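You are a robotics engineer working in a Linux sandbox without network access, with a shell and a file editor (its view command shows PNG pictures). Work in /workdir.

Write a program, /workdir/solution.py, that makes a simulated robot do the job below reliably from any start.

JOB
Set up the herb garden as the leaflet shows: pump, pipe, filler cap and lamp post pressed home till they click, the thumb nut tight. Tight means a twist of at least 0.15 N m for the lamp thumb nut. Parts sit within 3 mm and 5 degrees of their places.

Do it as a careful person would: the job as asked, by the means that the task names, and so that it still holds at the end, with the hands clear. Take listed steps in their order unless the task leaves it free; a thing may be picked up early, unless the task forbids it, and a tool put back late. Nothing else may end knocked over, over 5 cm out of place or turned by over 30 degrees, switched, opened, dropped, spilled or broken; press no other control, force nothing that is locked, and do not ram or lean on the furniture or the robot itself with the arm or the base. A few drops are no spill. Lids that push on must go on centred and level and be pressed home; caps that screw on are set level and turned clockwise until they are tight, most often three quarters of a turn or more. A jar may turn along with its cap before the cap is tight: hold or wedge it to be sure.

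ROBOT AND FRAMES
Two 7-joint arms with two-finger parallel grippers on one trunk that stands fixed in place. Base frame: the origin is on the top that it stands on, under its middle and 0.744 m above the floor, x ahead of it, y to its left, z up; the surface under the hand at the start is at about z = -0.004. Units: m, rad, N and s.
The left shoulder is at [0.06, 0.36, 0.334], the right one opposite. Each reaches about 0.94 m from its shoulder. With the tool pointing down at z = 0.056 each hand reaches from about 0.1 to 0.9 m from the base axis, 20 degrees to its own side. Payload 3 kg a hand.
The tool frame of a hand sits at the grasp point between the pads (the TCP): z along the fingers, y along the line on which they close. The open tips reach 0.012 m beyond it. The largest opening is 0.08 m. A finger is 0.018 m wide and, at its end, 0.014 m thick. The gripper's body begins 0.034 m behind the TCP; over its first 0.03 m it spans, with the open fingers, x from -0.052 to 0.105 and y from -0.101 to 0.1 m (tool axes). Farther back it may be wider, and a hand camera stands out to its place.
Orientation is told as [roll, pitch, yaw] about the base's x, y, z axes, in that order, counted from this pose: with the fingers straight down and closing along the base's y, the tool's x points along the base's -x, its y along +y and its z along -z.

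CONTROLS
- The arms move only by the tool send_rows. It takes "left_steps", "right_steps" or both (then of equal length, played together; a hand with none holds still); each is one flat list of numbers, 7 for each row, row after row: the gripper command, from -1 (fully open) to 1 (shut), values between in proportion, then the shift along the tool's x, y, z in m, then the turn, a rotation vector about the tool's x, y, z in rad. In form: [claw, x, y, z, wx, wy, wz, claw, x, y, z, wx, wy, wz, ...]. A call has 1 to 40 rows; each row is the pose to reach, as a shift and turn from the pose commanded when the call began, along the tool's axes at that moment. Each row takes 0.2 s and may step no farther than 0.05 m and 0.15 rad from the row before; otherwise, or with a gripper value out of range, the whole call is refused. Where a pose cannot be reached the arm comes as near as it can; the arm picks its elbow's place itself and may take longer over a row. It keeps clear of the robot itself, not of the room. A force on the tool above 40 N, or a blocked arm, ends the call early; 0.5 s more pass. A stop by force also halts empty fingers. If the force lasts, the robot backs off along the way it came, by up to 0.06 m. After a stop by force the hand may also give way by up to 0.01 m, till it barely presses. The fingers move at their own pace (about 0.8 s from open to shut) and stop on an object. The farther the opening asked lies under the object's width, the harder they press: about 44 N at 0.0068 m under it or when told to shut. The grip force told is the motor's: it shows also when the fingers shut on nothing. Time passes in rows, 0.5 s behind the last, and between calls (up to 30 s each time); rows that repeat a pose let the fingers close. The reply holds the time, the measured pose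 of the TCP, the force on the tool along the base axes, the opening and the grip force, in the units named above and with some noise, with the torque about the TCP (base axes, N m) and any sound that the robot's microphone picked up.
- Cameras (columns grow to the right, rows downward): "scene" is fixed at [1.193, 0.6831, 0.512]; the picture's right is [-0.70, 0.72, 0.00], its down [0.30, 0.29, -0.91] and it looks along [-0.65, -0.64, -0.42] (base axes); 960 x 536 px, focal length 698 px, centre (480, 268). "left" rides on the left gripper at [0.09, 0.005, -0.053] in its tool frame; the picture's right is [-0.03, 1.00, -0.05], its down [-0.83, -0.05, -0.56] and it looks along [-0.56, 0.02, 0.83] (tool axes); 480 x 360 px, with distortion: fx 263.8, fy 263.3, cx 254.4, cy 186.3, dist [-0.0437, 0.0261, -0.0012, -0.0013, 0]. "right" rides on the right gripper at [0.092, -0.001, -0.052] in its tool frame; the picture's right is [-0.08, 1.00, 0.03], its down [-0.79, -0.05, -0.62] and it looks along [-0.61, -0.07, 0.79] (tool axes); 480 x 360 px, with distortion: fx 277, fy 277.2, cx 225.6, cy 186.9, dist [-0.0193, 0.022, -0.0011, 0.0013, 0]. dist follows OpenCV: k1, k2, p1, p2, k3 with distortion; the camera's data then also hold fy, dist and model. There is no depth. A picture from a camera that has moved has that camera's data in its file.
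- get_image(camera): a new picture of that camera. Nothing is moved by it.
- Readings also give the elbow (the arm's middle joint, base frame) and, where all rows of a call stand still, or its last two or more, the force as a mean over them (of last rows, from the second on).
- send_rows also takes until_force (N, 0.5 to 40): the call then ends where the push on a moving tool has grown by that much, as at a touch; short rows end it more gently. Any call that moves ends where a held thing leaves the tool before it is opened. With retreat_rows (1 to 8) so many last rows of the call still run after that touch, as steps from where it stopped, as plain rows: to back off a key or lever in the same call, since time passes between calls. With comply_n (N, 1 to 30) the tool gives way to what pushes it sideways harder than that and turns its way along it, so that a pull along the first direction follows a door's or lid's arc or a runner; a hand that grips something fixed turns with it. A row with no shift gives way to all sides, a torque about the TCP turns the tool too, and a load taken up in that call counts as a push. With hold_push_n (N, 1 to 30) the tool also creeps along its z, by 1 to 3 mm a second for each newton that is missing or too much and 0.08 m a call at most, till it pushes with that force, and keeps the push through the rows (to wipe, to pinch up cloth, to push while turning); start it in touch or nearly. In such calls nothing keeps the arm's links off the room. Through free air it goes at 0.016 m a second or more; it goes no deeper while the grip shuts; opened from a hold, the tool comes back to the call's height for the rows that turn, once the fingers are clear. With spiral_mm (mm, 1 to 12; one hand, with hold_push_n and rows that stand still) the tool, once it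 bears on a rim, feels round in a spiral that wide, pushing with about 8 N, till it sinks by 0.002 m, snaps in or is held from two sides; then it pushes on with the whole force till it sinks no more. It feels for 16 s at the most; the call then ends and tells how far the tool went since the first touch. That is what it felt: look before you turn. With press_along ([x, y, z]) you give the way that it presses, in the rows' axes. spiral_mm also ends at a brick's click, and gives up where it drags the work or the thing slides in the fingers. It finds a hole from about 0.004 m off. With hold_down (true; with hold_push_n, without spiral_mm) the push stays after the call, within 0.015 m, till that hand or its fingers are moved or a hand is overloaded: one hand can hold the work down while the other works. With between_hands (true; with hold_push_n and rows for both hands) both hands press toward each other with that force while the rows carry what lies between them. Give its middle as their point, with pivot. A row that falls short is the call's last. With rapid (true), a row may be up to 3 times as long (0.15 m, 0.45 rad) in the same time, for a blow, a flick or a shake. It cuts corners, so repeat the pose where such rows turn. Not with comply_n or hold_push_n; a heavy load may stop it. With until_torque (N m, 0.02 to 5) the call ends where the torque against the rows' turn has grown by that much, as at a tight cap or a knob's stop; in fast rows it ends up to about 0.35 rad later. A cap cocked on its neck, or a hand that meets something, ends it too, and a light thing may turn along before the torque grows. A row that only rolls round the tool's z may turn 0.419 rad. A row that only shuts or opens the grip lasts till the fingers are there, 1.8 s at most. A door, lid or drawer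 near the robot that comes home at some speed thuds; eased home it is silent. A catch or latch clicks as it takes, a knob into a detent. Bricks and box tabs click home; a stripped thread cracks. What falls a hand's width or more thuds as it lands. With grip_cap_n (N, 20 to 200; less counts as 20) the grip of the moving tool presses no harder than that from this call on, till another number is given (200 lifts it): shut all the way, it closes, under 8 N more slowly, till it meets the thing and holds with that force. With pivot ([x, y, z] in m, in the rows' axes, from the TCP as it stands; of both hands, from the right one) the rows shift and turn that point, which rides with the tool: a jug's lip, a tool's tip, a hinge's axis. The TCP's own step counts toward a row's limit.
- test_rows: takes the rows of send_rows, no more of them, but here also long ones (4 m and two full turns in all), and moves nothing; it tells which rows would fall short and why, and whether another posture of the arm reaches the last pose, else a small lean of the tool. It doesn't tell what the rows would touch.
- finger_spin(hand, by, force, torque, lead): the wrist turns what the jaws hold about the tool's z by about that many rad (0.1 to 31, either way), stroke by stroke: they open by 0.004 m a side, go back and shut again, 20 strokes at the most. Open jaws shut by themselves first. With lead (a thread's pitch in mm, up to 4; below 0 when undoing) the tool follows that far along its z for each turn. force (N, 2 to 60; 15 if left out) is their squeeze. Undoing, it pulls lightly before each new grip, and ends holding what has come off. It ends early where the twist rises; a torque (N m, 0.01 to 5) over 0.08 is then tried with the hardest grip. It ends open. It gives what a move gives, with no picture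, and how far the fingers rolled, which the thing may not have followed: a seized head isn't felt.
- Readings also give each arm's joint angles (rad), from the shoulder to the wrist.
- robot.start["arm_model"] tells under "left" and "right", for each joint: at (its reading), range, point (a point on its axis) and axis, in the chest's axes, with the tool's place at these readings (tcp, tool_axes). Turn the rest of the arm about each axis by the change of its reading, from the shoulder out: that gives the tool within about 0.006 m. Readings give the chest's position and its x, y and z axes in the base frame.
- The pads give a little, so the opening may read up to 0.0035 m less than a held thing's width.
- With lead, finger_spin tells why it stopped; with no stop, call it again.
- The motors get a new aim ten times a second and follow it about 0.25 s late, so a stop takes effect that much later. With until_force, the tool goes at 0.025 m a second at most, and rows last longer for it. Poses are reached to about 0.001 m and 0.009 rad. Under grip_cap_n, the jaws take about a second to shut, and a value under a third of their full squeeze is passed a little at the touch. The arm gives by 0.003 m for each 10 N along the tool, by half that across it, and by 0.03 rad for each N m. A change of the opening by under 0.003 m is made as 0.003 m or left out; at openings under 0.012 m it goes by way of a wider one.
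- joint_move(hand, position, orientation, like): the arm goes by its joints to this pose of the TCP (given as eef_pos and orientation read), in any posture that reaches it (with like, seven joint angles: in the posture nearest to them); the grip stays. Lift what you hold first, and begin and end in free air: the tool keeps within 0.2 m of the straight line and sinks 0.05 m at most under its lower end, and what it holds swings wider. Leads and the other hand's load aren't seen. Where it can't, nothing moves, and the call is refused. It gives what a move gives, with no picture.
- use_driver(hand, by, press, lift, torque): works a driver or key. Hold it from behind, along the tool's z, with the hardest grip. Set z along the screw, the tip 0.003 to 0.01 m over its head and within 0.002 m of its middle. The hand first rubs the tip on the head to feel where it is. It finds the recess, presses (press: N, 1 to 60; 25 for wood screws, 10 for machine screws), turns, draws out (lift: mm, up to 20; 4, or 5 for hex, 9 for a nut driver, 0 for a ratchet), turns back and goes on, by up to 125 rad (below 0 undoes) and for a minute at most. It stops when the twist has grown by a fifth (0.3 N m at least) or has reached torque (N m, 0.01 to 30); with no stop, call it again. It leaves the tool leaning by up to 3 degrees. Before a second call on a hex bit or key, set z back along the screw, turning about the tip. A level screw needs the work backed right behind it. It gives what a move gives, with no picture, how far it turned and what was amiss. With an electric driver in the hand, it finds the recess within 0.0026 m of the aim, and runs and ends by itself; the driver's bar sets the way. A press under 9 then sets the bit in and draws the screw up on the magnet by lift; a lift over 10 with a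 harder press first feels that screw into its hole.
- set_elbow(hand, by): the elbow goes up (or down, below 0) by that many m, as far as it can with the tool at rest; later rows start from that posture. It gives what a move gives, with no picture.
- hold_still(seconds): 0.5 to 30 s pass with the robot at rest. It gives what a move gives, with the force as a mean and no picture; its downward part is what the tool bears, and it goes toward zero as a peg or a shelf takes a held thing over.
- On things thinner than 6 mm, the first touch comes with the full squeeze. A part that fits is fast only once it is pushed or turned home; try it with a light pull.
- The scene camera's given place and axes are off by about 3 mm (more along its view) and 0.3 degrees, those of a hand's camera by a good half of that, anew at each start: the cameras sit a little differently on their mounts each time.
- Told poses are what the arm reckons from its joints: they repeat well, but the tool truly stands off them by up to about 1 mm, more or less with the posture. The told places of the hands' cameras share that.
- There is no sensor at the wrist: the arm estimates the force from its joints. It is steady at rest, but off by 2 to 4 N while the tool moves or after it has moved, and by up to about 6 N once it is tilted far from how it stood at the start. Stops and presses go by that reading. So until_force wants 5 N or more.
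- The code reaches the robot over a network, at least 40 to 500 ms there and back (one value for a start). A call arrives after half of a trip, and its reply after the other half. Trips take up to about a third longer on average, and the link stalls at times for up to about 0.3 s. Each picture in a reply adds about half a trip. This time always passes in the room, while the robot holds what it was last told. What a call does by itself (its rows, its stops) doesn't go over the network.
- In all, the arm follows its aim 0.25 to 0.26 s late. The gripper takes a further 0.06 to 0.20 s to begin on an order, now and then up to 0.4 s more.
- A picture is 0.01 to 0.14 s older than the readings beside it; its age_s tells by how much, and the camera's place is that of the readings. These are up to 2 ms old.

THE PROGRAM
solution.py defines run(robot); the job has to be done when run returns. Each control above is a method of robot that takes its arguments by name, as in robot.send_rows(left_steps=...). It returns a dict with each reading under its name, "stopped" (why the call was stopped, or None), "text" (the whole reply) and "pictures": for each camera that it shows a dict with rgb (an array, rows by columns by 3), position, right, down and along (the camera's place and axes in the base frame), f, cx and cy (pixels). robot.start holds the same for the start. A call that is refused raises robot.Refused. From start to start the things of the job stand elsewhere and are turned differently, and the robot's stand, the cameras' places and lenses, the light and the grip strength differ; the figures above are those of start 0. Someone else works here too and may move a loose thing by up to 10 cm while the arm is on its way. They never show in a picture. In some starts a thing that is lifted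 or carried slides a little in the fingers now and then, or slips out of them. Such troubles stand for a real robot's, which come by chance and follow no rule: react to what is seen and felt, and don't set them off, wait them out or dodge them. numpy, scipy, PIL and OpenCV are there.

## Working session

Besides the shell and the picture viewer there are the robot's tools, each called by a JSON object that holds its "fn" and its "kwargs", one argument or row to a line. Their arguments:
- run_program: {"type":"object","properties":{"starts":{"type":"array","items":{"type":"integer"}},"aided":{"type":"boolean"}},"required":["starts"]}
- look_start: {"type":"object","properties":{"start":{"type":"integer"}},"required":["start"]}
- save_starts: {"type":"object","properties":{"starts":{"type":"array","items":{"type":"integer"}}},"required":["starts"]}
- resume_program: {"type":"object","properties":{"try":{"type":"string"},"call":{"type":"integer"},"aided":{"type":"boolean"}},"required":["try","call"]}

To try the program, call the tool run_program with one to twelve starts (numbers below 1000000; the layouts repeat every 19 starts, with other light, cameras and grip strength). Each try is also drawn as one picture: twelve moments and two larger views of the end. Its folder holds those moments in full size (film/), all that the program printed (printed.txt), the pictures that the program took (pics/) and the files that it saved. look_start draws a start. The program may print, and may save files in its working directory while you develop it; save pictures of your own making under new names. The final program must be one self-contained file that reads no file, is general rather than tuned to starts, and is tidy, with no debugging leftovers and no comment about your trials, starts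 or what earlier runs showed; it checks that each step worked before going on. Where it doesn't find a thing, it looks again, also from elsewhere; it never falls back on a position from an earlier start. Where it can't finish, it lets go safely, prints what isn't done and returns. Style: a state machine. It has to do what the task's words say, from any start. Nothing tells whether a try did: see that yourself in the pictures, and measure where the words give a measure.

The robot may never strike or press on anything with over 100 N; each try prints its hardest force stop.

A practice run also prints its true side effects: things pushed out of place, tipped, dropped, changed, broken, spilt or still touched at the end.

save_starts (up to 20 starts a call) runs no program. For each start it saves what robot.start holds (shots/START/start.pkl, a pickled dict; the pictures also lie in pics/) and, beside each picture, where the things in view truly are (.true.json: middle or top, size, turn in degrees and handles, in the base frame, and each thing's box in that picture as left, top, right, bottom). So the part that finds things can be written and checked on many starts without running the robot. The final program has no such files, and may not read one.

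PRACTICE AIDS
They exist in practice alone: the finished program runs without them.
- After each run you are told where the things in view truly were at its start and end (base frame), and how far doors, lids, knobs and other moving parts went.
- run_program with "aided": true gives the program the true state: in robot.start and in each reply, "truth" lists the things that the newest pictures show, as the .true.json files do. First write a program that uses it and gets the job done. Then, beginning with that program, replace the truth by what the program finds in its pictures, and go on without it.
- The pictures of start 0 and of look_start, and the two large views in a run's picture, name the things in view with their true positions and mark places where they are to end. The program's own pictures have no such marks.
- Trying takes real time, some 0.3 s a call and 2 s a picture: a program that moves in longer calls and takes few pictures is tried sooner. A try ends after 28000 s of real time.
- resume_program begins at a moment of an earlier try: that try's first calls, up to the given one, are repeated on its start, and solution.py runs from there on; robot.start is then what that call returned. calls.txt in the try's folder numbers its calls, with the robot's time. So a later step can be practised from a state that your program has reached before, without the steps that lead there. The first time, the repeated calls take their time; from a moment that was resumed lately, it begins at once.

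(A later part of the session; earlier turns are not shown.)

```bash
cd /workdir && cat src/f_grips.py; sed -n 1,260p src/g_job.py
```

```text
# --------------------------------------------------------------------------
# Grips
# --------------------------------------------------------------------------

# A grip's style tells what it is good for: to fit the part, to pass it to the other hand,
# to right it, or only to shift it.
Grip = collections.namedtuple("Grip", "pose width style cost")
Choice = collections.namedtuple("Choice", "cost arm grip tool opening use")

# From above: where the fingertips come (x, y, z), and the width across x and across y.
# None: it cannot be taken that way. A single width: it is round there.
TOP_HOLDS = {
    "pump": ((0, 0, PUMP_TOP + 0.3), 9.2), "pipe": ((0, 0, 29), 11.6),
    "deck": ((0, 17.3, 10), (None, 9.5)), "pot": ((0, 0, 43.6), 37.8),
    "plug": ((0, 0, 48.5), 25.8), "dome": ((0, 0, 17), 47.2),
    "cap": ((0, 0, 11.5), 34.2), "gauge": ((0, 0, 62.5), 24.4),
    "post": ((0, 0, SHOULDER + 1), (14.3, 12.2)), "lamp": ((0, -30, 3), (24.4, None)),
    "nut": ((0, 0, 4.5), 27.6),
}

# The same from below, for a part that lies upside down.
FOOT_HOLDS = {
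    "deck": ((0, -22.3, 9), (26.5, None)), "pot": ((0, 0, 16), 32.2), "plug": ((0, 0, 14), 23.6),
    "dome": ((0, 0, 16), 47.2), "cap": ((0, 0, 17.5), 34.2), "lamp": ((0, -62, 14), (24.4, None)),
    "nut": ((0, 0, 12.5), 27.6),
}

# From the side: the heights at which the fingers may close, the best first, with the widths there.
SIDE_HOLDS = {
    "pump": [(17, (44.8, 36.8))],
    "pipe": [(6, 19.2), (30, 11.6)],
    "post": [(z, (22.4, 16.3)) for z in (90, 110, 70, 130, 50, 143, 30, 10, 158)] + [(178, (14.3, 12.2))],
    "pot": [(18, 33.6), (8, 32.2)],
    "plug": [(24, 24.3), (12, 23.8), (48, 25.4)],
    "gauge": [(38, 17.2), (20, 17.2), (64, 24.4)],
    "dome": [(24, 47.2)], "cap": [(15, 34.2)], "nut": [(9, 27.6)],
}

# A squat part on its side drops onto its foot when it is put down turned by this much.
RIGHTING = {"dome": 0.95, "cap": 0.75, "nut": 0.7}

PITCHES = (0, 0.25, -0.25, 0.5, -0.5)
GENTLE, FIRM = 20, 200
SQUEEZE = collections.defaultdict(lambda: FIRM, pot=GENTLE, dome=GENTLE, gauge=GENTLE)
SPONGE_PINCH = 7 * MM
# How much the fingers open to let go. The sponge can cling to a pad till its pot strips it off.
RELEASE = collections.defaultdict(lambda: 6.5 * MM, plug=28 * MM)


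def spins(width):
    """The turns about a part's z that the fingers may have, each with the width then."""
    if np.isscalar(width):
        return [(angle, width) for angle in np.arange(24) * math.pi / 12]
    return [(k * math.pi / 2, width[1 - k % 2]) for k in range(4) if width[1 - k % 2]]


def grips_of(part, pitches):
    if 0.7 < part.pose.tilt < 2.5:
        return side_grips(part, pitches)
    return end_grips(part, pitches, "top" if part.pose.tilt < 1 else "foot")


def end_grips(part, pitches, end):
    holds, facing = (TOP_HOLDS, UPRIGHT) if end == "top" else (FOOT_HOLDS, OVERTURNED)
    tips, widths = holds.get(part.kind, (None, (None, None)))
    for (spin, width), pitch in itertools.product(spins(widths), pitches):
        if part.kind == "lamp" and math.sin(spin) > 0:
            continue  # its bar would blind the camera
        lift = TIPS * math.cos(pitch) + 9 * MM * abs(math.sin(pitch))
        pose = Pose(np.array(tips) * part.size * MM, facing) @ Pose(EZ * lift, downward(spin, pitch))
        style = "fit" if end == "top" else "shift" if pitch else "pass"
        yield Grip(pose, width * part.size * MM, style, 8 * abs(pitch))


def side_grips(part, pitches):
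    """Grips on a lying part. With the camera toward its foot, the other hand can take its top."""
    scale, down = part.size * MM, -part.pose.R[2]
    across = unit(np.cross(EZ, down))
    for rank, (height, widths) in enumerate(SIDE_HOLDS.get(part.kind, ())):
        closing, width, flat = across, widths, not np.isscalar(widths)
        if flat:
            closing, width = across.round(), widths[np.abs(across).argmax()]
        free_top = TOP_HOLDS[part.kind][0][2] - height > 20
        for sign, pitch in itertools.product((1, -1), pitches):
            style = "pass" if sign > 0 and free_top else "shift"
            if part.kind in RIGHTING and sign < 0 and not pitch:
                style = "right"
            for pose, cost in depths(part, EZ * height * scale, sign * closing, pitch, -4 * MM * flat):
                yield Grip(pose, width * scale, style, cost + rank / 2)
    length = part.shape.bounds[1, 2] * scale
    if length < 0.066:
        for sign, aside, pitch in itertools.product((1, -1), (0, -4 * MM, 4 * MM, -7 * MM, 7 * MM), pitches):
            for pose, cost in depths(part, EZ * length / 2 + aside * across, sign * EZ, pitch, -2 * MM):
                yield Grip(pose, length, "shift", cost + 3 + abs(aside) / MM)


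def depths(part, centre, closing, pitch, least):
    """A grip at several depths, with their costs. The tips come at least so far under its centre."""
    camera = unit(np.cross(closing, -part.pose.R[2]))
    centred = Pose(centre, np.c_[camera, closing, np.cross(camera, closing)] @ rot(EY * pitch))
    tips = TIPS * math.cos(pitch) + 9 * MM * abs(math.sin(pitch))
    least += 6 * MM * abs(pitch)
    deepest = min(part.pose.out(centre)[2] - part.foot - 1 * MM, tips)
    for under in np.arange(deepest, least, -max(1 * MM, (deepest - least) / 10)):
        yield (centred.shifted(part.pose.R[2] * (tips - under)),
               8 * abs(pitch) + 20 * ramp(under - least, 8 * MM, 0) ** 2)


def lowest_of_hand(tool):
    boxes = np.array(HAND_BOXES) * MM * tool.R[2]
    return tool.p[2] + boxes.min(1).sum(1).min()


def crowding(tool, opening, obstacles, closing=False):
    """The cost of a pose that leaves the hand little room."""
    gaps = room(tool, opening, obstacles, closing=closing)
    if gaps.min() < 0.5 * MM or gaps[:len(HAND_BOXES)].min() < 2 * MM:
        return math.inf
    return 5 * (ramp(gaps, 8 * MM, 0) ** 2).sum()


def seated_poses(kind, seat):
    """All poses in which a part looks the same in its seat."""
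    period = SYMMETRY.get(kind, math.pi / 12)
    return [seat @ Pose(R=rot(EZ * angle)) for angle in np.arange(0, 6.2, period)]


# --------------------------------------------------------------------------
# The job
# --------------------------------------------------------------------------

# The leaflet's steps: the part, what takes it, how high its foot comes in that, how deep
# it goes in, and how far short of that its catch or thread stops it (mm).
Step = collections.namedtuple("Step", "kind host foot depth catch")
STEPS = [
    Step("pump", "bay", 0, 11, 2.2),
    Step("pipe", "pump", PUMP_TOP, 9.4, 3),
    Step("deck", "tank", LEDGE, 20, 0),
    Step("pot", "pot hole", -38.9, 39.4, 0),
    Step("plug", "pot", 4.5, 45.5, 0),
    Step("dome", "pot", 41.2, 23, 0),
    Step("cap", "cap hole", -9, 9, 2.5),
    Step("gauge", "gauge hole", -56, 56, 0),
    Step("post", "socket", -35.1, 35.1, 2.5),
    Step("lamp", "post", SHOULDER, STUD_TOP - SHOULDER, 0),
    Step("nut", "lamp", COLLAR - 1.2, STUD_TOP - SHOULDER - COLLAR + 1.2, 6.2),
]
CLICKING = ("pump", "pipe", "cap", "post")

# Where each hand looks from to cover its half of the bench: x, y to its own side, pitch.
SURVEY_STOPS = [(0.45, 0.42, 0.45), (0.68, 0.42, 0.35), (0.68, 0.14, 0.35), (0.48, 0.12, 0.45),
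                (0.42, 0.25, 0.75)]

PECKS = np.vstack([np.zeros(3), 1.2 * circle(6), 2.4 * circle(9)]) * MM  # where a seat is felt for

PATIENCE = 10  # how often a state may come up for one part
HOPELESS = 200  # the cost of a part that cannot be taken
NUT_TRAVEL = 28  # the least that the nut turns on its way down
NUT_TORQUES = (0.25, 0.19)  # the second is for fingers that slip before the first


class State(enum.Enum):
    SURVEY = "survey"
    SEEK = "seek"
    CHOOSE = "choose"
    APPROACH = "approach"
    GRASP = "grasp"
    HAND_OVER = "hand_over"
    SET_ASIDE = "set_aside"
    CARRY = "carry"
    INSERT = "insert"
    PRESS = "press"
    TIGHTEN = "tighten"
    CHECK = "check"
    RECOVER = "recover"
    FINISH = "finish"
    END = "end"


class Job:
    """The state machine. Each state is a method that returns the next state."""

    def __init__(self, robot):
        self.robot = robot
        self.arms = [Arm(robot, side) for side in SIDES]
        self.bench = Bench()
        self.todo = [step for step in STEPS for _ in range(KIT[step.kind])]
        self.state, self.done = State.SURVEY, []
        self.arm, self.part, self.host, self.choice = self.arms[0], None, None, None
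        self.seated, self.purpose, self.pictures = None, None, {}
        self.visits, self.failures, self.cleared = collections.Counter(), [], []

    def run(self):
        while self.state is not State.END:
            self.visits[self.state] += 1
            if self.visits[self.state] > PATIENCE:
                self.state = State.FINISH
            try:
                self.state = getattr(self, self.state.value)()
            except (Trouble, self.robot.Refused) as trouble:
                print(f"{self.state.value}: {trouble}")
                if self.choice:
                    self.failures.append(self.choice.tool)
                self.state = State.END if self.state is State.FINISH else State.RECOVER

    @property
    def step(self):
        return self.todo[0]

    @property
    def other(self):
        return self.arms[self.arm is self.arms[0]]

    def seat(self, host):
        axis = EZ if host.kind == "lamp" else host.pose.R[:, 2]  # the loose lamp droops on its post
        return Pose(host.pose.p + axis * self.step.foot * host.size * MM, self.bench.tank.pose.R)

    def park(self, arm):
        if norm(arm.pose.p - arm.home.p) > 0.02:
            arm.travel(arm.home, self.bench.obstacles())

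    def use(self, arm):
        self.arm = arm
        self.park(self.other)

    def resume(self):
        """The state in which to go on after a trouble."""
        holders = [arm for arm in self.arms if arm.load]
        if not holders:
            return State.CHOOSE
        self.use(holders[0])
        would_topple = self.part.kind == "post" and self.purpose is State.CARRY
        return State.SET_ASIDE if self.visits[self.purpose] % 3 == 2 and not would_topple else self.purpose

    def fasten(self):
        """The state that follows once a part is in its seat."""
        if self.step.kind == "nut":
            return State.TIGHTEN
        return State.PRESS if self.arm.clicks < 0 else State.CHECK

    def lost(self):
        """How many things of each kind have to be found."""
        held = collections.Counter(arm.load.kind for arm in self.arms if arm.load)
        return self.bench.missing() - held

    def is_in_seat(self, part, host):
        x, y, z = part.pose.p - self.seat(host).p
        return math.hypot(x, y) < 3 * MM and z < (self.step.catch + 2.5) * MM and part.pose.tilt < 0.09

    def shortfall(self):
        """How far the part in the fingers stands above its seat."""
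        return self.arm.pose.p[2] - self.seated.p[2]

    def leave(self, pose):
        self.part.pose = pose
        self.bench.things.append(self.part)
        self.arm.rise(0.05)

    # States

    def survey(self):
        """Looks over the whole bench with both hands."""
        bench, self.pictures = self.bench, {arm: [] for arm in self.arms}
        for arm in self.arms:
            self.use(arm)
            if not arm.load:
                arm.set_opening(WIDE_OPEN)
            for x, y, pitch in SURVEY_STOPS:
                yaw = arm.sign * (0, 0, 0.5, -0.7, -1.3)[self.visits[State.SURVEY] % 5]
                arm.travel(Pose((x, y * arm.sign, 0.31), downward(yaw, pitch)), bench.obstacles())
                self.pictures[arm].append(arm.picture())
        if not bench.size:
            self.calibrate()
            plan = self.plan()
            bench.search(plan, bench.missing())
            bench.trace_trays(plan.views)
        else:
            bench.doubt(self.plan().views)
        return State.SEEK if self.lost() else self.resume()

    def seek(self):
        """Looks over the garden too, for parts that were moved or have fallen, perhaps into their seat."""
        bench = self.bench
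        for arm in reversed(self.arms):
            for aside in (0, 0.12 * arm.sign):
                self.look_both_ways(arm, bench.tank.pose.p + aside * EY, bench.obstacles())
        plan = self.plan()
        if self.host and self.lost()[self.step.kind]:
            part = Thing(self.step.kind, self.seat(self.host), bench.size, fallen=True)
            part = best_fit([part.at(part.pose.shifted(EZ * high)) for high in (0, self.step.catch * MM)],
                            plan.views, [.001, .001, .001, .02, .02, .02, 0], 2 * MM, bench.besides(None), coloured=True)
            if part.score > 0.5:
                bench.note(part)
        bench.search(plan, self.lost(), fallen=True)
        return self.resume()

    def choose(self):
        """Takes the easiest part of the step next; parts and seats are paired from right to left."""
        if not self.todo:
            return State.FINISH
        parts = sorted(self.bench.all(self.step.kind, False), key=lambda part: part.middle[1])
        parts = [part for part in parts if not part.doubted] or parts
        parts = [part for part in parts if part.foot > self.bench.table + 2 * TRAY_RIM] or parts
        hosts = sorted((host for host in self.bench.all(self.step.host) if (self.step, host) not in self.done),
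                       key=lambda host: host.pose.p[1])
        if not parts:
            raise Trouble(f"no {self.step.kind} is to be seen")
        pairs = [pair for pair in itertools.product(parts, hosts) if self.is_in_seat(*pair)] or zip(parts, hosts)
        costs = {pair: self.difficulty(*pair) for pair in pairs}
        self.part, self.host = min(costs, key=costs.get)
        if min(costs.values()) == HOPELESS:
            self.part, self.host = self.blocker(self.part, self.host), None
        return State.APPROACH

    def approach(self):
        """Looks at the part from afar and from near, as it may have been moved."""
        part, bench, views = self.part, self.bench, []
        unsure = len(rests(part.kind, part.fallen)) > 1
        for distance in (0.15, 0.05):
            choices = self.choices(part, self.host, self.choice if views else None)
            if not choices or views and choices[0].cost > self.choice.cost + 12:
                return State.CHOOSE
            self.choice = self.reachable(choices)
            from_above = unsure and not views  # which way it lies is told best from there
            self.arm.set_opening(max(self.choice.opening, 0 if views else 0.06))
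            self.arm.travel(self.lookout(part.middle) if from_above else self.choice.tool.back(distance),
                            bench.obstacles())
            views.append(self.arm.look())
            if not self.review(views[-1], part):
                return State.CHOOSE
            seen = bench.settle(part, views, bench.besides(part), 0.3 * MM if len(views) == 1 else 1 * MM)
            if unsure and not from_above:
                seen = bench.likeliest_rest(seen, views, bench.besides(part))
            before, part.pose = part.pose, min(seated_poses(part.kind, seen.pose), key=part.pose.angle_to)
            if part.pose.angle_to(before) > 0.4:
                return State.CHOOSE
        return State.GRASP

    def grasp(self):
        arm, part, grip = self.arm, self.part, self.choice.grip
        shallower = min(len(self.failures), 2) * MM * (grip.style == "fit")  # to clear a flange
        tool = (part.pose @ grip.pose).back(shallower)
        arm.move(tool.back(0.035))
        if arm.feel(tool):
            short = norm(arm.pose.p - tool.p)
            if short > 5 * MM:
                raise Trouble(f"the fingers met something above the {part.kind}")
            arm.move(arm.pose.back(1 * MM))
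        self.take(arm, part, grip)
        self.bench.things.remove(part)
        self.purpose = self.choice.use
        if self.host and self.is_in_seat(part, self.host):
            self.seated = arm.pose.shifted(EZ * (self.seat(self.host).p - part.pose.p))
            return self.fasten()
        arm.rise(0.05)
        return self.purpose

    def hand_over(self):
        """One hand holds a part out beside the garden, and the other takes it by its top."""
        giver, taker = self.arm, self.other
        obstacles = self.bench.obstacles()
        grips = list(end_grips(giver.load, [0], "top"))
        pitch = -math.acos((giver.load.pose @ grips[0].pose).R[2, 2].clip(-1, 1)) / 2
        place = Pose((0.52, np.clip(self.bench.tank.pose.p[1] + 0.2 * giver.sign, -0.24, 0.24), 0.34))
        bearing = np.mean([arm.polar(place)[0] for arm in self.arms])
        meeting, facing = (Pose(place.p, downward(bearing - arm.sign * math.pi / 2, pitch)) for arm in (taker, giver))
        offers = {grip: meeting @ (giver.load.pose @ grip.pose).inv() for grip in grips}
        fingers = fingers_shape(giver.width).skin * MM
        grip = min(offers, key=lambda grip: facing.angle_to(offers[grip])
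                   + crowding(giver.load.pose @ grip.pose, grip.width, fingers))
        giver.travel(offers[grip], obstacles)
        part = giver.load.at(giver.pose @ giver.load.pose)
        taker.set_opening(0.06)
        taker.travel((part.pose @ grip.pose).back(0.13), obstacles)
        views = []
        for distance, aside in ((0.09, 0.0), (0.04, 0.03)):
            taker.move(part.pose @ grip.pose @ Pose((aside, 0, -distance)))
            views.append(self.watch(taker, giver))
            part = fit(part, views, [.002, .002, .002, .01, .05, .01, 0], holder=giver.pose)
        if not believed(part.kind, part.score):
            raise Trouble(f"the {part.kind} is not where the fingers took it")
        taker.set_opening(grip.width + 0.016)
        taker.move((part.pose @ grip.pose).back(0.03))
        taker.feel(part.pose @ grip.pose)
        self.take(taker, part, grip)
        self.part.pose, self.purpose = Pose((*self.part.middle[:2], self.part.foot)), State.CARRY
        giver.let_go(0.02)
```

```bash
cd /workdir && sed -n 261,800p src/g_job.py
```

```text
        giver.move(giver.pose.back(0.1))
        self.use(taker)
        return State.CARRY

    def set_aside(self):
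        """Puts the part down where it can be taken better, or is out of the way."""
        arm, tool = self.arm, self.aside_tool()
        arm.travel(tool.shifted(EZ * 0.02), self.bench.obstacles())
        arm.feel(tool.shifted(-EZ * (0.5 if self.part.kind == "plug" else 5) * MM), 1.5 * MM)
        pose = arm.pose @ arm.load.pose
        if self.choice.grip.style == "right":
            pose = resting(self.part, UPRIGHT, *pose.p[:2], self.bench.table + TRAY_FLOOR).pose
        arm.let_go(RELEASE[self.part.kind])
        self.leave(pose)
        self.cleared.append(self.part)
        return State.CHOOSE

    def carry(self):
        """Brings the part over its seat, and measures both from two heights."""
        arm, step, bench = self.arm, self.step, self.bench
        obstacles = bench.obstacles()
        _, turn = self.best_seating(arm, arm.load, arm.width, self.host, obstacles)
        views = []
        for lift in (0.10, 0.015):
            tool = self.seating_tool(turn).shifted(EZ * (step.depth * bench.size * MM + lift))
            if step.kind == "deck" and not views:
                tool = tool.shifted(self.seat(self.host).R @ (0, -0.15, 0.08))  # to see past the deck
            if views and step.kind != "deck":
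                arm.move(tool)
            else:
                arm.travel(tool, obstacles)
            views.append(arm.look())
            self.measure_load(views)
            self.measure_host(views)
        self.seated = self.seating_tool(turn)
        return State.INSERT

    def insert(self):
        """Lowers the part into its seat. Where it bears too early, it is lifted and tried a little aside."""
        arm, step = self.arm, self.step
        arm.move(self.seated.shifted(EZ * (step.depth * self.bench.size + 5) * MM))
        for aside in PECKS:
            seated, height = self.seated.shifted(aside), self.shortfall() + 3 * MM
            if aside.any():
                arm.rise(3 * MM)
                arm.move(seated.shifted(EZ * height))
            if any(self.lower(seated, force) for force in (6, 8, 11)[:2 if aside.any() else 3]):
                break
        else:
            raise Trouble(f"the {step.kind} did not go into its seat")
        return self.fasten()

    def press(self):
        """Presses the part home till it clicks."""
        arm, before = self.arm, self.arm.snaps
        for push, force in ((arm.press, 22), (arm.press, 30), (arm.bear_down, 30)):
            if arm.snaps == before:
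                push(force)
        if arm.snaps == before and self.shortfall() > 1 * MM:
            raise Trouble(f"the {self.step.kind} did not click")
        return State.CHECK

    def tighten(self):
        """Runs the nut down till it is tight on the lamp. Where it binds too early, it is backed off."""
        arm, turned = self.arm, 0
        for _ in range(14):
            torque = NUT_TORQUES[turned > 2 * NUT_TRAVEL]
            angle, tight = arm.screw(np.clip(2 * math.pi * self.shortfall() / MM / THREAD_PITCH + 5, 5, 25), torque)
            turned += angle
            if tight and (turned > NUT_TRAVEL or self.shortfall() < 2 * MM):
                return State.CHECK
            if tight:
                turned += arm.screw(-math.pi, torque)[0]
        raise Trouble("the nut did not come tight on the lamp")

    def check(self):
        """Lets go and sees that the part sits in its place, if need be from other sides."""
        arm, part, bench, seat = self.arm, self.part, self.bench, self.seat(self.host)
        load, drift = arm.load, (arm.pose.p - self.seated.p) * (1, 1, 0)
        arm.let_go(RELEASE[part.kind])
        if arm.clicks < 0 and load and self.visits[State.PRESS] < 3:
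            arm.shut(FIRM)
            arm.load = load
            return State.PRESS
        self.leave(seat)
        lean = 0.02 * (part.kind in ("post", "lamp"))
        part.fitted, aside = True, -math.copysign(0.9, arm.polar(arm.aim)[5])
        for turn, reach in ((0, 3 * MM), (aside, 4 * MM), (aside, 8 * MM)):
            if turn:
                arm.let_go(WIDE_OPEN)
                arm.travel(arm.aim.turned(rot(EZ * turn), seat.p).shifted(EZ * 0.05), bench.obstacles())
            seen = fit(part.at(seat.shifted(drift)), [arm.look()], [reach / 3, reach / 3, .0003, lean, lean, .02, 0],
                       reach, bench.besides(part), coloured=not lean)
            if believed(part.kind, seen.score):
                part.pose = seen.pose if lean else seat
                bench.note_openings(part)
                self.done.append((self.todo.pop(0), self.host))
                self.visits, self.failures, self.cleared = collections.Counter(), [], []
                return State.CHOOSE
        part.fitted, part.doubted = False, True
        raise Trouble(f"the {part.kind} does not sit in its place")

    def recover(self):
        """Draws the hands back, keeping what they hold, for a new look at the bench."""
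        for arm in sorted(self.arms, key=lambda arm: bool(arm.load)):
            arm.relax()
            if not arm.load:
                arm.let_go()
            if norm(arm.pose.p - arm.home.p) > 0.02:
                arm.draw_back()
        return State.SURVEY

    def finish(self):
        """Puts down what is still held, clears the hands and tells what is left undone."""
        if self.todo:
            print("Not done:", ", ".join(step.kind for step in self.todo))
        for arm in sorted(self.arms, key=lambda arm: bool(arm.load)):
            if arm.load:
                self.arm = arm
                self.set_aside()
            self.park(arm)
        return State.END

    def lower(self, seated, force):
        """Goes down gently past the mouth of the seat and onto its bottom, and tells whether it got there."""
        step = self.step
        beyond = 1 if step.kind == "plug" else 5
        for height, pace in np.array([(step.depth * self.bench.size - 6, 1.5), (7, 3), (-beyond, 1.5)]) * MM:
            if self.shortfall() > height + 1 * MM and self.arm.feel(seated.shifted(EZ * height), pace, force):
                break
        return self.shortfall() < (step.catch + 2.5) * MM

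    # Planning

    def choices(self, part, host, former=None, pitches=PITCHES, without=None):
        """The ways to pick a part up, the best first. With no host, it is only to be set aside."""
        obstacles = self.bench.obstacles(part, without)
        nearby = obstacles[np.abs(obstacles - part.middle)[:, :2].max(1) < 0.28]
        onward, found = {}, []
        for grip in grips_of(part, pitches):
            tool = part.pose @ grip.pose
            if lowest_of_hand(tool) < self.bench.table + TRAY_RIM or former and tool.angle_to(former.tool) > 0.6:
                continue
            crowd, opening = min((crowding(tool, grip.width + extra, nearby, True) + cost, grip.width + extra)
                                 for extra, cost in ((14 * MM, 0), (7 * MM, 1.5)))
            if crowd == math.inf:
                continue
            crowd += sum(12 * ramp(norm(tool.p - failed.p) / 0.03 + tool.angle_to(failed), 1, 0)
                         for failed in self.failures)
            for arm in [former.arm] if former else self.arms:
                cost, use = 0 if grip.style == "right" else 15, State.SET_ASIDE
                if host and grip.style == "pass":
                    cost, use = 0, State.HAND_OVER
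                elif host and grip.style == "fit" and not (part.kind == "nut" and grip.cost):
                    key = arm.side, round(grip.pose.R[2, 0], 2), round(grip.pose.yaw, 2) * (part.kind in SYMMETRY)
                    if key not in onward:
                        onward[key] = self.best_seating(arm, part.at(grip.pose.inv()), grip.width, host, obstacles)
                    if onward[key][0] < 35:
                        cost, use = onward[key][0], State.CARRY
                cost += grip.cost + crowd + arm.strain(tool, obstacles)
                if cost < math.inf:
                    found.append(Choice(cost, arm, grip, tool, opening, use))
        return sorted(found, key=lambda choice: choice.cost)

    def difficulty(self, part, host, **limits):
        return min((choice.cost for choice in self.choices(part, host, **limits)), default=HOPELESS)

    def blocker(self, part, host):
        """The loose neighbour that is best taken out of the way of a part."""
        kinds = [step.kind for step in STEPS]
        nearest = cKDTree(part.skin()[:, :2])
        gaps = {thing: nearest.query(thing.skin()[:, :2])[0].min()
                for thing in self.bench.besides(part)
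                if thing.kind in kinds and not thing.fitted and thing not in self.cleared}
        costs = {thing: self.difficulty(thing, None) for thing in sorted(gaps, key=gaps.get)[:4] if gaps[thing] < 0.11}
        costs = {thing: cost + self.difficulty(part, host, without=thing) + 100 * gaps[thing]
                 for thing, cost in costs.items() if cost < HOPELESS}
        if not costs:
            raise Trouble(f"there is no way to take the {part.kind}")
        return min(costs, key=costs.get)

    def reachable(self, choices):
        for choice in choices:
            self.use(choice.arm)
            if choice.arm.reaches(choice.tool.back(0.15), choice.tool, choice.tool.shifted(EZ * 0.12)):
                return choice
        raise Trouble(f"the {self.part.kind} is out of reach")

    def lookout(self, point):
        """A pose near the chosen grip from which the camera looks straight down on a point."""
        arm, obstacles, costs = self.arm, self.bench.obstacles(), {}
        for yaw, height in itertools.product(np.arange(12) * math.pi / 6, (0.21, 0.27, 0.4)):
            axes = downward(yaw, 0.35)
            tool = Pose(point + EZ * height - axes @ arm.mount.p, axes)
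            if room(tool, WIDE_OPEN, obstacles).min() > 0.02:
                costs[tool] = arm.strain(tool, obstacles) + 50 * height + tool.angle_to(self.choice.tool)
        for tool in sorted(costs, key=costs.get):
            if costs[tool] < math.inf and arm.reaches(tool):
                return tool
        return self.choice.tool.back(0.15)

    def aside_tool(self):
        """Where to put the load down: on a tray, with room to take it again, else where it was."""
        arm, part, bench = self.arm, self.part, self.bench
        obstacles, options = bench.obstacles(), []
        nearest, rest = cKDTree(obstacles[:, :2]), part.pose.R
        if self.choice.grip.style == "right":
            rest = rot(unit(np.cross(rest[:, 2], EZ)) * RIGHTING[part.kind]) @ rest
        for (x, y), yaw in itertools.product(bench.free_spots(nearest), np.arange(24) * math.pi / 12):
            there = resting(part, rest, x, y, bench.table + TRAY_FLOOR, yaw)
            if nearest.query(there.skin()[:, :2])[0].min() > 4 * MM:
                tool, way = there.pose @ arm.load.pose.inv(), norm(there.middle - part.middle)
                cost = arm.strain(tool, obstacles) + 3 * way + 30 * ramp(way, 0.16, 0.08) * (not self.host)
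                if cost < math.inf:
                    cost += 6 * ramp(nearest.query((x, y))[0], 0.07, 0.02)
                    options.append((cost + crowding(tool, arm.width + RELEASE[part.kind] + 4 * MM, obstacles), tool, there))
        best, best_tool = math.inf, part.pose @ arm.load.pose.inv()
        for cost, tool, there in sorted(options, key=lambda option: option[0])[:40]:
            if best <= cost + 4:
                break
            cost += self.difficulty(there, self.host, pitches=[0]) if self.host else 0
            if cost < best:
                best, best_tool = cost, tool
        return best_tool

    def best_seating(self, arm, load, width, host, obstacles):
        """The cost of seating a load, and the part's best turn against its seat."""
        seat, tank = self.seat(host), self.bench.tank
        options = []
        for turn in seated_poses(load.kind, Pose()):
            tool = seat @ turn @ load.pose.inv()
            cost = arm.strain(tool, obstacles)
            if cost < math.inf:
                cost += crowding(tool, width + RELEASE[load.kind] - 1 * MM, obstacles)
            if load.kind in ("pump", "pipe"):
                cost += 1 + tool.R[:, 0] @ tank.pose.R[:, 1]  # the tank's wall hides the seat
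            options.append((cost, turn))
        return min(options, key=lambda option: option[0])

    def seating_tool(self, turn):
        return self.seat(self.host) @ turn @ self.arm.load.pose.inv()

    # Measuring

    def plan(self):
        return Plan([arm.view(picture) for arm in self.arms for picture in self.pictures[arm]], *WORK_AREA)

    def look_both_ways(self, arm, point, obstacles):
        self.use(arm)
        for yaw in (0, math.pi):
            arm.travel(Pose((*point[:2], 0.31), downward(yaw)), obstacles)
            self.pictures[arm].append(arm.picture())

    def calibrate(self):
        """Finds how the cameras truly sit, and with that the kit's size and the table's height."""
        for arm in self.arms:
            arm.calibrate(self.pictures[arm])
        tank, _ = find_tank_and_deck(self.plan())
        for arm in reversed(self.arms):
            self.look_both_ways(arm, tank.pose.p, tank.skin())
            arm.calibrate_tilt(tank, self.pictures[arm][-2:])
        self.bench.set_up(*find_tank_and_deck(self.plan()))

    def review(self, view, wanted):
        """Brings the bench up to date with a view. Tells whether the wanted thing is where it was."""
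        before = wanted.middle
        self.bench.doubt([view])
        if any(thing.doubted and norm(thing.middle - before) < 0.2 for thing in self.bench.things):
            self.bench.search(Plan([view], before[:2] - 0.24, before[:2] + 0.24), self.lost())
        if wanted.doubted:
            raise Trouble(f"the {wanted.kind} is gone")
        return norm(wanted.middle - before) < 5 * MM

    def take(self, arm, part, grip):
        """Closes the fingers, which centre and square the part, and notes it as the arm's load."""
        if part.kind == "plug":
            arm.shut(GENTLE, grip.width - SPONGE_PINCH)
        else:
            arm.shut(SQUEEZE[part.kind])
            if arm.width > grip.width:
                arm.shut(SQUEEZE[part.kind])
            if not -3.5 * MM < arm.width - grip.width < 0.8 * MM:
                raise Trouble(f"the fingers did not close on the {part.kind}")
        arm.clicks = -(part.kind in CLICKING)
        held = arm.pose.inv() @ part.pose
        fingers = held @ grip.pose
        arm.load = part.at(held.turned(between(fingers.R[:, 1], EY), fingers.p).shifted(-fingers.p * EY))

    def watch(self, watcher, holder):
        view = watcher.look()
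        view.blockers += [Thing("hand", holder.pose, 1),
                          Thing("fingers", holder.pose, 1, fingers_shape(holder.width))]
        return view

    def measure_load(self, views):
        """Sees how the part lies in the fingers, where it may have slid."""
        arm, view = self.arm, views[-1]
        load = view.blockers.pop()
        spin = 0.05 if load.kind == "pump" else 0.001
        seen = fit(load, [view], [.0001, .0002, .0003, 0, 0, spin, 0], 1.5 * MM, holder=view.tool)
        if load.kind == "post" and len(views) == 1:  # its swing shows at its foot while that is clear of the socket
            swung = [load.at(load.pose.turned(rot(view.tool.R[:, 1] * angle), view.tool.p))
                     for angle in np.linspace(-0.15, 0.15, 13)]
            seen = best_fit(swung, [view], [.0005, .0002, .002, .005, .02, .003, 0], 4 * MM, holder=view.tool)
        swings = [0] if load.kind == "nut" else [0, .05]  # the knurl is too vague to tell a swing
        slides = [fit(load, [view], [across, .0002, .005, 0, swing, spin, 0], 8 * MM, holder=view.tool)
                  for swing in swings for across in (.0001, .002)]
        for slid in slides:
            if slid.score > seen.score + 0.12 + min(2 * slid.pose.angle_to(load.pose), 0.08):
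                seen = slid
        view.blockers.append(seen)
        if max(thing.score for thing in (seen, *slides)) < 0.18:
            raise Trouble(f"the {seen.kind} is not in the fingers as it was")
        arm.load = seen.at(view.tool.inv() @ seen.pose)

    def measure_host(self, views):
        """Finds the garden as a whole, and then the very thing that takes the part."""
        bench, host, tank = self.bench, self.host, self.bench.tank
        lean = 0.01 * (host.kind in ("post", "lamp"))
        for piece in [] if lean or host.kind == "socket" else [*bench.all("deck", True), tank]:
            height = 0 if bench.all("pot", True) else 0.0005  # the pots hide the holes that tell it
            seen = self.locate(piece, views, [.003, .003, height, 0, 0, .02, 0])
            if believed(piece.kind, seen.score):
                bench.move(tank, seen.pose @ piece.pose.inv() @ tank.pose)
                break
        if host.kind == "socket":  # its inner and outer edges are easily taken for each other
            guesses = [host.at(host.pose @ Pose(aside)) for aside in (np.zeros(3), *circle(4) * 4 * MM)]
            seen = best_fit(guesses, views, [.003, .003, 0, 0, 0, .01, 0], 3 * MM, bench.besides(host))
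        else:
            seen = self.locate(host, views, [.001, .001, 0, lean, lean, .01, 0])
        if not believed(host.kind, seen.score):
            raise Trouble(f"the {host.kind} is not where it was")
        bench.move(host, seen.pose)

    def locate(self, thing, views, spread):
        near, far = (fit(thing, views, spread, reach, self.bench.besides(thing)) for reach in (2 * MM, 5 * MM))
        return far if far.score > near.score + 0.02 else near


def run(robot):
    Job(robot).run()
```

```bash
cd /workdir && cat dev/hooks.py dev/build.sh dev/exp.sh dev/sum.sh dev/log.sh; cat dev/rv.py; cat dev/mess.py; cat dev/ed.py
```

```text
# ======================= development hooks (not in the final file) =======================
import sys as _sys, types as _types, pickle as _pickle, os as _os, time as _time, json as _json, traceback as _tb
_G=globals(); Thing.fallen=False; Shape.hollow=False; Shape.underside=None
class _P(_pickle.Pickler):
    def persistent_id(s,o):
        if isinstance(o,_Robot): return ('robot',)
        if isinstance(o,Shape):
            for k,v in SHAPES.items():
                if v is o: return ('shape',k)
        if isinstance(o,Step): return ('step',o.kind)
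        if isinstance(o,State): return ('state',o.value)
        if isinstance(o,type) and _G.get(o.__name__) is o: return ('cls',o.__name__)
class _U(_pickle.Unpickler):
    def persistent_load(s,i):
        return {'robot':lambda:s.robot,'shape':lambda:SHAPES[i[1]],'step':lambda:[t for t in STEPS if t.kind==i[1]][0],'state':lambda:State(i[1]),'cls':lambda:_G[i[1]]}[i[0]]()
_L=[None,0]
def _log(*a):
    if _L[0]: print(*a,file=_L[0],flush=True)
def _f(v,k=1,d=1): return '('+','.join(f'{x*k:.{d}f}' for x in v)+')'
class _Robot:
    def __init__(s,r): s._r=r; s.start=r.start; s.Refused=r.Refused; s.n=0; s.clock=r.start.get('clock',0); s.truth=None
    def __getattr__(s,name):
        fn=getattr(s._r,name)
        def call(**kw):
            s.n+=1; r=fn(**kw); s.clock=r.get('clock',s.clock); s.truth=r.get('truth',s.truth)
            if name=='get_image':
                _log(f'  {s.n} look',kw['camera'])
                if 'truth' in r: print(_json.dumps([s.n,r['truth']],default=str),file=open('truth.jsonl','a'))
                return r
            side=kw.get('hand') or ('left' if 'left_steps' in kw else 'right')
            opt={k:v for k,v in kw.items() if not k.endswith('steps') and k not in('rapid','press_along','hand','position','orientation','like')}
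            extra=[l for l in r['text'].split('\n') if not l.startswith(('clock','left_','right_','chest','left joints','right joints','truth','stops so far'))]
            if name=='test_rows':
                if 'every row' not in r['text']: _log(f'  {s.n} test',r['text'][:160])
                return r
            _log(f"  {s.n} t{s.clock:.0f} {side[0].upper()}{'' if name=='send_rows' else name} n{len(kw.get(side+'_steps',[]))//7} {opt or ''} p{_f(r[side+'_eef_pos'],1e3)} F{_f(r[side+'_contact_force'],1,0)} w{r[side+'_gripper_width']*1e3:.1f} g{r[side+'_grip_force']:.2g}",*(['>>']+extra if extra else []))
            return r
        return call
def _overlay(thing,views,others,name):
    ims=[]
    for v in views[-2:]:
        im=cv2.resize(v.rgb,None,fx=2,fy=2,interpolation=cv2.INTER_CUBIC)
        for q in v.edges_of(thing,others)[1]: cv2.circle(im,tuple(np.round(((q+.5)*2-.5)*4).astype(int).tolist()),4,(255,0,255),-1,cv2.LINE_AA,2)
        cv2.putText(im,f'{name} {thing.score:.2f}',(5,25),0,.8,(0,255,0),2); ims.append(im)
    cv2.imwrite(f'ov/{name}.jpg',ims[-1][...,::-1])
def _hook(robot):
    fit0=fit
    def fit_(thing,views,spread,reach=6*MM,others=(),holder=None,**kw):
        r=fit0(thing,views,spread,reach,others,holder,**kw)
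        st=[f.name for f in _tb.extract_stack()]
        if not ({'search','find_tank_and_deck','calibrate','doubt','likeliest_rest','best_fit'}&set(st) and 'calibrate_tilt' not in st) and not (st[-2]=='measure_load' and reach>7*MM and r.score<_L[1]+.12):
            if reach<7*MM: _L[1]=r.score
            fr=holder or Pose(thing.pose.p if thing.fitted else thing.middle); ch=r.pose@thing.pose.inv()
            _log(f'    fit {st[-2].replace("<genexpr>","host")} {thing.kind} s{r.score:.2f} d{_f((ch.out(fr.p)-fr.p)@fr.R,1e3)} a{_f(rotvec(ch.R)@fr.R,57.3)} -> p{_f(r.pose.p,1e3)} tilt{r.pose.tilt*57.3:.1f}')
            _overlay(r,views,others,f'{robot.n:04d}_{thing.kind}'+('b' if reach>7*MM else ''))
        return r
    _G['fit']=fit_
    best0=best_fit
    def best_(guesses,views,spread,reach=6*MM,others=(),**kw):
        r=best0(guesses,views,spread,reach,others,**kw)
        _log(f'    fit best {r.kind} s{r.score:.2f} d{_f(r.pose.p-np.mean([g.pose.p for g in guesses],0),1e3)} -> p{_f(r.pose.p,1e3)} tilt{r.pose.tilt*57.3:.1f}'); _overlay(r,views,others,f'{robot.n:04d}_{r.kind}')
        return r
    _G['best_fit']=best_
def run(robot):
    robot=_Robot(robot); _L[0]=open('log.txt','w'); _os.makedirs('ov',exist_ok=True); _os.makedirs('st',exist_ok=True); _hook(robot)
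    cfg=_json.load(open('/workdir/dev/cfg.json'))
    if robot.clock>0:
        u=_U(open(cfg['resume'],'rb')); u.robot=robot; job=u.load(); robot.n=int(_os.path.basename(cfg['resume'])[:4])
        for a in job.arms: a.__dict__.setdefault('easy_joints',[0.1,-0.1,0.05,2.2,0,1.0,0.2]); a.__dict__.setdefault('snaps',0); a.__dict__.setdefault('clicks',0); a.read({**robot.start,'heard':None})
        job.__dict__.setdefault('failures',[]); job.__dict__.setdefault('cleared',[])
    else: job=Job(robot)
    t0=_time.time()
    for s in State:
        if hasattr(job,s.value):
            def wrap_(s=s,fn=getattr(Job,s.value)):
                def go(job):
                    kind=job.step.kind if job.todo else '-'
                    if s is State.CHOOSE and kind==cfg.get('stop'): return State.END
                    if s is State.RECOVER and cfg.get('halt'):
                        cfg['halt']-=1
                        if not cfg['halt']: return State.END
                    _P(open(f'st/{robot.n:04d}_{s.value}_{kind}.pkl','wb')).dump(job)
                    _log(f'{s.value.upper()} {kind} call {robot.n} t{robot.clock:.0f} wall{_time.time()-t0:.0f}')
                    if s is State.GRASP:
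                        c=job.choice; tool=job.part.pose@c.grip.pose; _log(f'    choice {c.arm.side} cost{c.cost:.1f} {c.use.value} w{c.grip.width*1e3:.1f} open{c.opening*1e3:.0f} gc{c.grip.cost:.1f} tool{_f(tool.p,1e3)} polar{_f(c.arm.polar(tool),1,2)}')
                    if s is State.INSERT: _log(f'    seated{_f(job.seated.p,1e3)} polar{_f(job.arm.polar(job.seated),1,2)} seat{_f(job.seat(job.host).p,1e3)}')
                    try: nxt=fn(job)
                    except (Trouble,robot.Refused) as e: _log('!! TROUBLE',e); raise
                    if s is State.SURVEY: _log(f'    size {job.bench.size:.3f} table {job.bench.table*1e3:.1f} missing {dict(job.bench.missing())}',*[_f(a.true_mount.p-a.mount.p,1e3)+_f(rotvec(a.mount.R.T@a.true_mount.R),57.3,2) for a in job.arms])
                    if s is State.SEEK: _log(f'    missing {dict(job.lost())} fallen',*[f'{t.kind}{_f(t.middle,1e3,0)}tilt{t.pose.tilt*57.3:.0f} s{t.score:.2f}' for t in job.bench.things if t.fallen and not t.fitted and not t.doubted])
                    return nxt
                return go
            setattr(Job,s.value,wrap_())
    job.run()
    _P(open(f'st/{robot.n:04d}_end.pkl','wb')).dump(job)
#!/bin/bash
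# usage: dev/build.sh '{"stop":"pot","halt":1,"resume":"..."}'  |  dev/build.sh final
cd /workdir
if [ "$1" = final ]; then cat src/*.py > solution.py; else echo "${1:-{\}}" > dev/cfg.json; cat src/*.py dev/hooks.py > solution.py; fi
python3 -c "import solution" && wc -l solution.py; rm -rf __pycache__
#!/bin/bash
# dev/exp.sh state.pkl script.py : solution = dev build whose job runs script's exp(job)
cd /workdir; echo "{\"resume\":\"$1\"}" > dev/cfg.json
(cat src/*.py; sed 's/^    job.run()/    exp(job)/' dev/hooks.py; cat $2) > solution.py
#!/bin/bash
# dev/sum.sh 025 : one block per try
for d in /workdir/runs/$1_start*; do f=$d/log.txt; echo "== $(basename $d) $(grep -E '^[A-Z]' $f | tail -1) | spirals $(grep -c spiral_mm $f) aside $(grep -c ^SET_ASIDE $f) elbow $(grep -c set_elbow $f) snaps $(grep -c 'heard: snap' $f)"; awk '/^[A-Z]/{st=$1" "$2" "$4} /^!!/{print "   ",st,$0} /heard: [^s]/{print "   ",st,$0} /missing \{./{print "   ",st,$0}' $f | cut -c1-200 | head -${2:-8}; done
#!/bin/bash
# dev/log.sh RUN from-regex [to-regex]
awk -v a="$2" -v b="${3:-ZZZZ}" '$0~a{on=1} on&&$0~b{exit} on' /workdir/runs/$1/log.txt | grep -v ' look ' | sed -e 's/; the commanded pose.*//' -e 's/the force on the tool changed by as much as was asked/touch/' -e "s/'//g" -e 's/ (\(left\|right\) hand)//' -e 's/the \(left\|right\) tool went since the first touch/went/' -e 's/-0\.0\([,)]\)/0\1/g' -e 's/\([(,]\)0\.0\([,)]\)/\10\2/g' -e 's/\([(,]\)0\.0\([,)]\)/\10\2/g' -e 's/ tilt0.0//' -e 's/measure_//' -e 's/until_force/uf/'
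# helpers: load job state + views of a run
import sys,glob,json,os; sys.path.insert(0,'/workdir')
src=''.join(open(f).read() for f in sorted(glob.glob('/workdir/src/*.py')))+open('/workdir/dev/hooks.py').read()
exec(compile(src,'sol','exec'),globals())
exec(open('/workdir/dev/env.py').read().split("np.set_printoptions",1)[1].split('\n',1)[1],globals())
from PIL import Image
np.set_printoptions(precision=2,suppress=True,linewidth=160)
def job(run,pat):
    u=_U(open(sorted(glob.glob(f'/workdir/runs/{run}/st/{pat}*'))[0],'rb')); u.robot=None; j=u.load()
    for a in j.arms:
        if 'mount_error' in a.__dict__: a.true_mount=a.mount.shifted(a.mount_error)
    return j
def pics(run):
    calls=[l.split() for l in open(f'/workdir/runs/{run}/log.txt') if ' look ' in l]
    fs=[f for f in sorted(glob.glob(f'/workdir/runs/{run}/pics/*.png'),key=lambda f:int(os.path.basename(f).split('_')[0])) if 'scene' not in f][-len(calls):]
    return {int(c[0]):(c[2],f) for c,f in zip(calls,fs)}
def view(run,n,j,width=None):
    side,f=pics(run)[n]; arm=j.arms[side=='right']; arm.load=None
    if width: arm.width=width*MM
    return arm.view(loadpic(f))
def ov(run,name,size=(600,450)): return cv2.resize(np.array(Image.open(sorted(glob.glob(f'/workdir/runs/{run}/ov/{name}*'))[-1])),size,interpolation=cv2.INTER_AREA)
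def pic(run,n,size=(480,360)):
    P=pics(run); return cv2.resize(np.array(Image.open(P[min(k for k in P if k>=n)][1]).convert('RGB')),size)
def film(run,k=-1,box=None): return np.array(Image.open(sorted(glob.glob(f'/workdir/runs/{run}/film/*.png'))[k]).convert('RGB').crop(box))
def truth(run,upto=10**9):
    T=[t for n,t in map(json.loads,open(f'/workdir/runs/{run}/truth.jsonl')) if n<=upto]; return T

def _pick(job,kind,k=0,pitches=(0,)):
    parts=[p for p in job.bench.all(kind,False) if p.pose.tilt<.1 and p not in _USED]
    cs=[(job.choices(p,None,pitches=pitches),p) for p in parts]; cs=[c for c in cs if c[0]] or [(job.choices(p,None),p) for p in parts]
    job.part,job.host=min(cs,key=lambda c:c[0][0].cost)[1],None; _USED.append(job.part)
    for _ in range(4):
        if job.approach() is State.GRASP: break
    job.grasp()
_USED=[]
def _invert(job,kind):
    _pick(job,kind); e=end_grips
    _G['end_grips']=lambda p,pi,end:e(p,pi,'foot')
    try: job.hand_over()
    finally: _G['end_grips']=e
    job.part.pose=Pose(job.part.pose.p,OVERTURNED); job.set_aside(); job.part.fallen=True
def _lay(job,kind,where=None,pitch=1.3):
    _pick(job,kind); arm=job.arm; ob=job.bench.obstacles()
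    spots=[s for s in job.bench.free_spots(cKDTree(ob[:,:2])) if s[1]*arm.sign>0] if where is None else [where[:2]]
    for xy in spots:
        for z in (.075,.095,.115):
            for yaw in (arm.sign*1.57,arm.sign*2.2,3.14):
                t=Pose((*xy,(job.bench.table if where is None else where[2])+z),downward(yaw,pitch)); t=t.back(arm.load.middle[2])
                if room(t,.08,ob).min()>.006 and arm.strain(t,ob)<20 and arm.reaches(t.shifted(EZ*.1),t):
                    arm.travel(t,ob); pose=arm.pose@arm.load.pose; arm.let_go(.03); job.leave(pose.shifted(-EZ*(z-.02))); job.part.fallen=True; return
    raise Trouble('no spot')
import glob
def rep(name,a,b,n=1):
    f=glob.glob(f'/workdir/src/{name}*.py')[0] if '/' not in name else name; s=open(f).read()
    assert s.count(a)>=1 and (n!=1 or s.count(a)==1),(f,s.count(a),a[:80])
    open(f,'w').write(s.replace(a,b))
def between(name,a,b,new):
    f=glob.glob(f'/workdir/src/{name}*.py')[0] if '/' not in name else name; s=open(f).read()
    i=s.index(a); j=s.index(b,i+1) if b else len(s)
    open(f,'w').write(s[:i]+new+s[j:])
```

```bash
cd /workdir; ls runs | tail -30
```

```text
028_start62
029_start33
029_start35
029_start36
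029_start37
029_start40
029_start42
029_start48
029_start50
030_start35
031_start21
031_start22
031_start24
031_start52
031_start54
031_start56
031_start61
031_start67
032_start44
032_start45
032_start46
032_start47
032_start49
032_start51
032_start73
032_start75
033_start47
034_start47
035_start47
036_start45
```

```bash
cd /workdir && dev/build.sh '{"halt":3,"stop":"plug","resume":"/workdir/runs/032_start51/st/0198_survey_pot.pkl"}'
```

```text
2147 solution.py
```

{"fn": "resume_program", "kwargs": {
  "try": "032_start51",
  "call": 198,
  "aided": true
}}

```text
start 51: the program ran to its end; ended at 675 s after 181 calls; force stops 0; side effects: none; picture: runs/037_start51/film.png
truly, at the start (base frame, m): herb garden tank middle [0.49, 0.034, 0.038], turned -78.0 degrees; planting deck middle [0.67, -0.324, 0.017], turned 11.0 degrees; net pot middle [0.59, 0.455, 0.027], turned 147.0 degrees; seed plug middle [0.68, 0.3, 0.032]; sprouting dome middle [0.794, -0.186, 0.021], turned -129.0 degrees; net pot middle [0.674, 0.027, 0.028], turned -153.0 degrees; seed plug middle [0.665, -0.17, 0.032]; sprouting dome middle [0.639, 0.17, 0.022], turned 141.0 degrees; net pot middle [0.62, -0.221, 0.027], turned 152.0 degrees; seed plug middle [0.618, -0.152, 0.032]; sprouting dome middle [0.708, -0.029, 0.022], turned 65.0 degrees; net pot middle [0.705, -0.204, 0.027], turned 24.0 degrees; seed plug middle [0.442, -0.168, 0.028]; sprouting dome middle [0.453, -0.336, 0.017], turned -161.0 degrees; water gauge middle [0.775, -0.132, 0.039], turned 29.0 degrees; grow lamp middle [0.462, 0.377, 0.013], turned -167.0 degrees
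truly, at the end (base frame, m): herb garden tank middle [0.49, 0.034, 0.038], turned -78.0 degrees; planting deck middle [0.476, 0.032, 0.081], turned -78.0 degrees; net pot middle [0.435, 0.117, 0.06], turned -74.0 degrees; seed plug middle [0.68, 0.3, 0.032]; sprouting dome middle [0.794, -0.186, 0.021], turned -129.0 degrees; net pot middle [0.449, 0.058, 0.06], turned -95.0 degrees; seed plug middle [0.665, -0.17, 0.032]; sprouting dome middle [0.639, 0.17, 0.022], turned 141.0 degrees; net pot middle [0.473, -0.062, 0.06], turned -122.0 degrees; seed plug middle [0.618, -0.152, 0.032]; sprouting dome middle [0.708, -0.029, 0.022], turned 65.0 degrees; net pot middle [0.461, -0.002, 0.06], turned -26.0 degrees; seed plug middle [0.442, -0.168, 0.028]; sprouting dome middle [0.453, -0.336, 0.017], turned -161.0 degrees; water gauge middle [0.775, -0.132, 0.039], turned 29.0 degrees; grow lamp middle [0.462, 0.377, 0.013], turned -167.0 degrees
approach: the pot is gone
approach: the pot is gone
```

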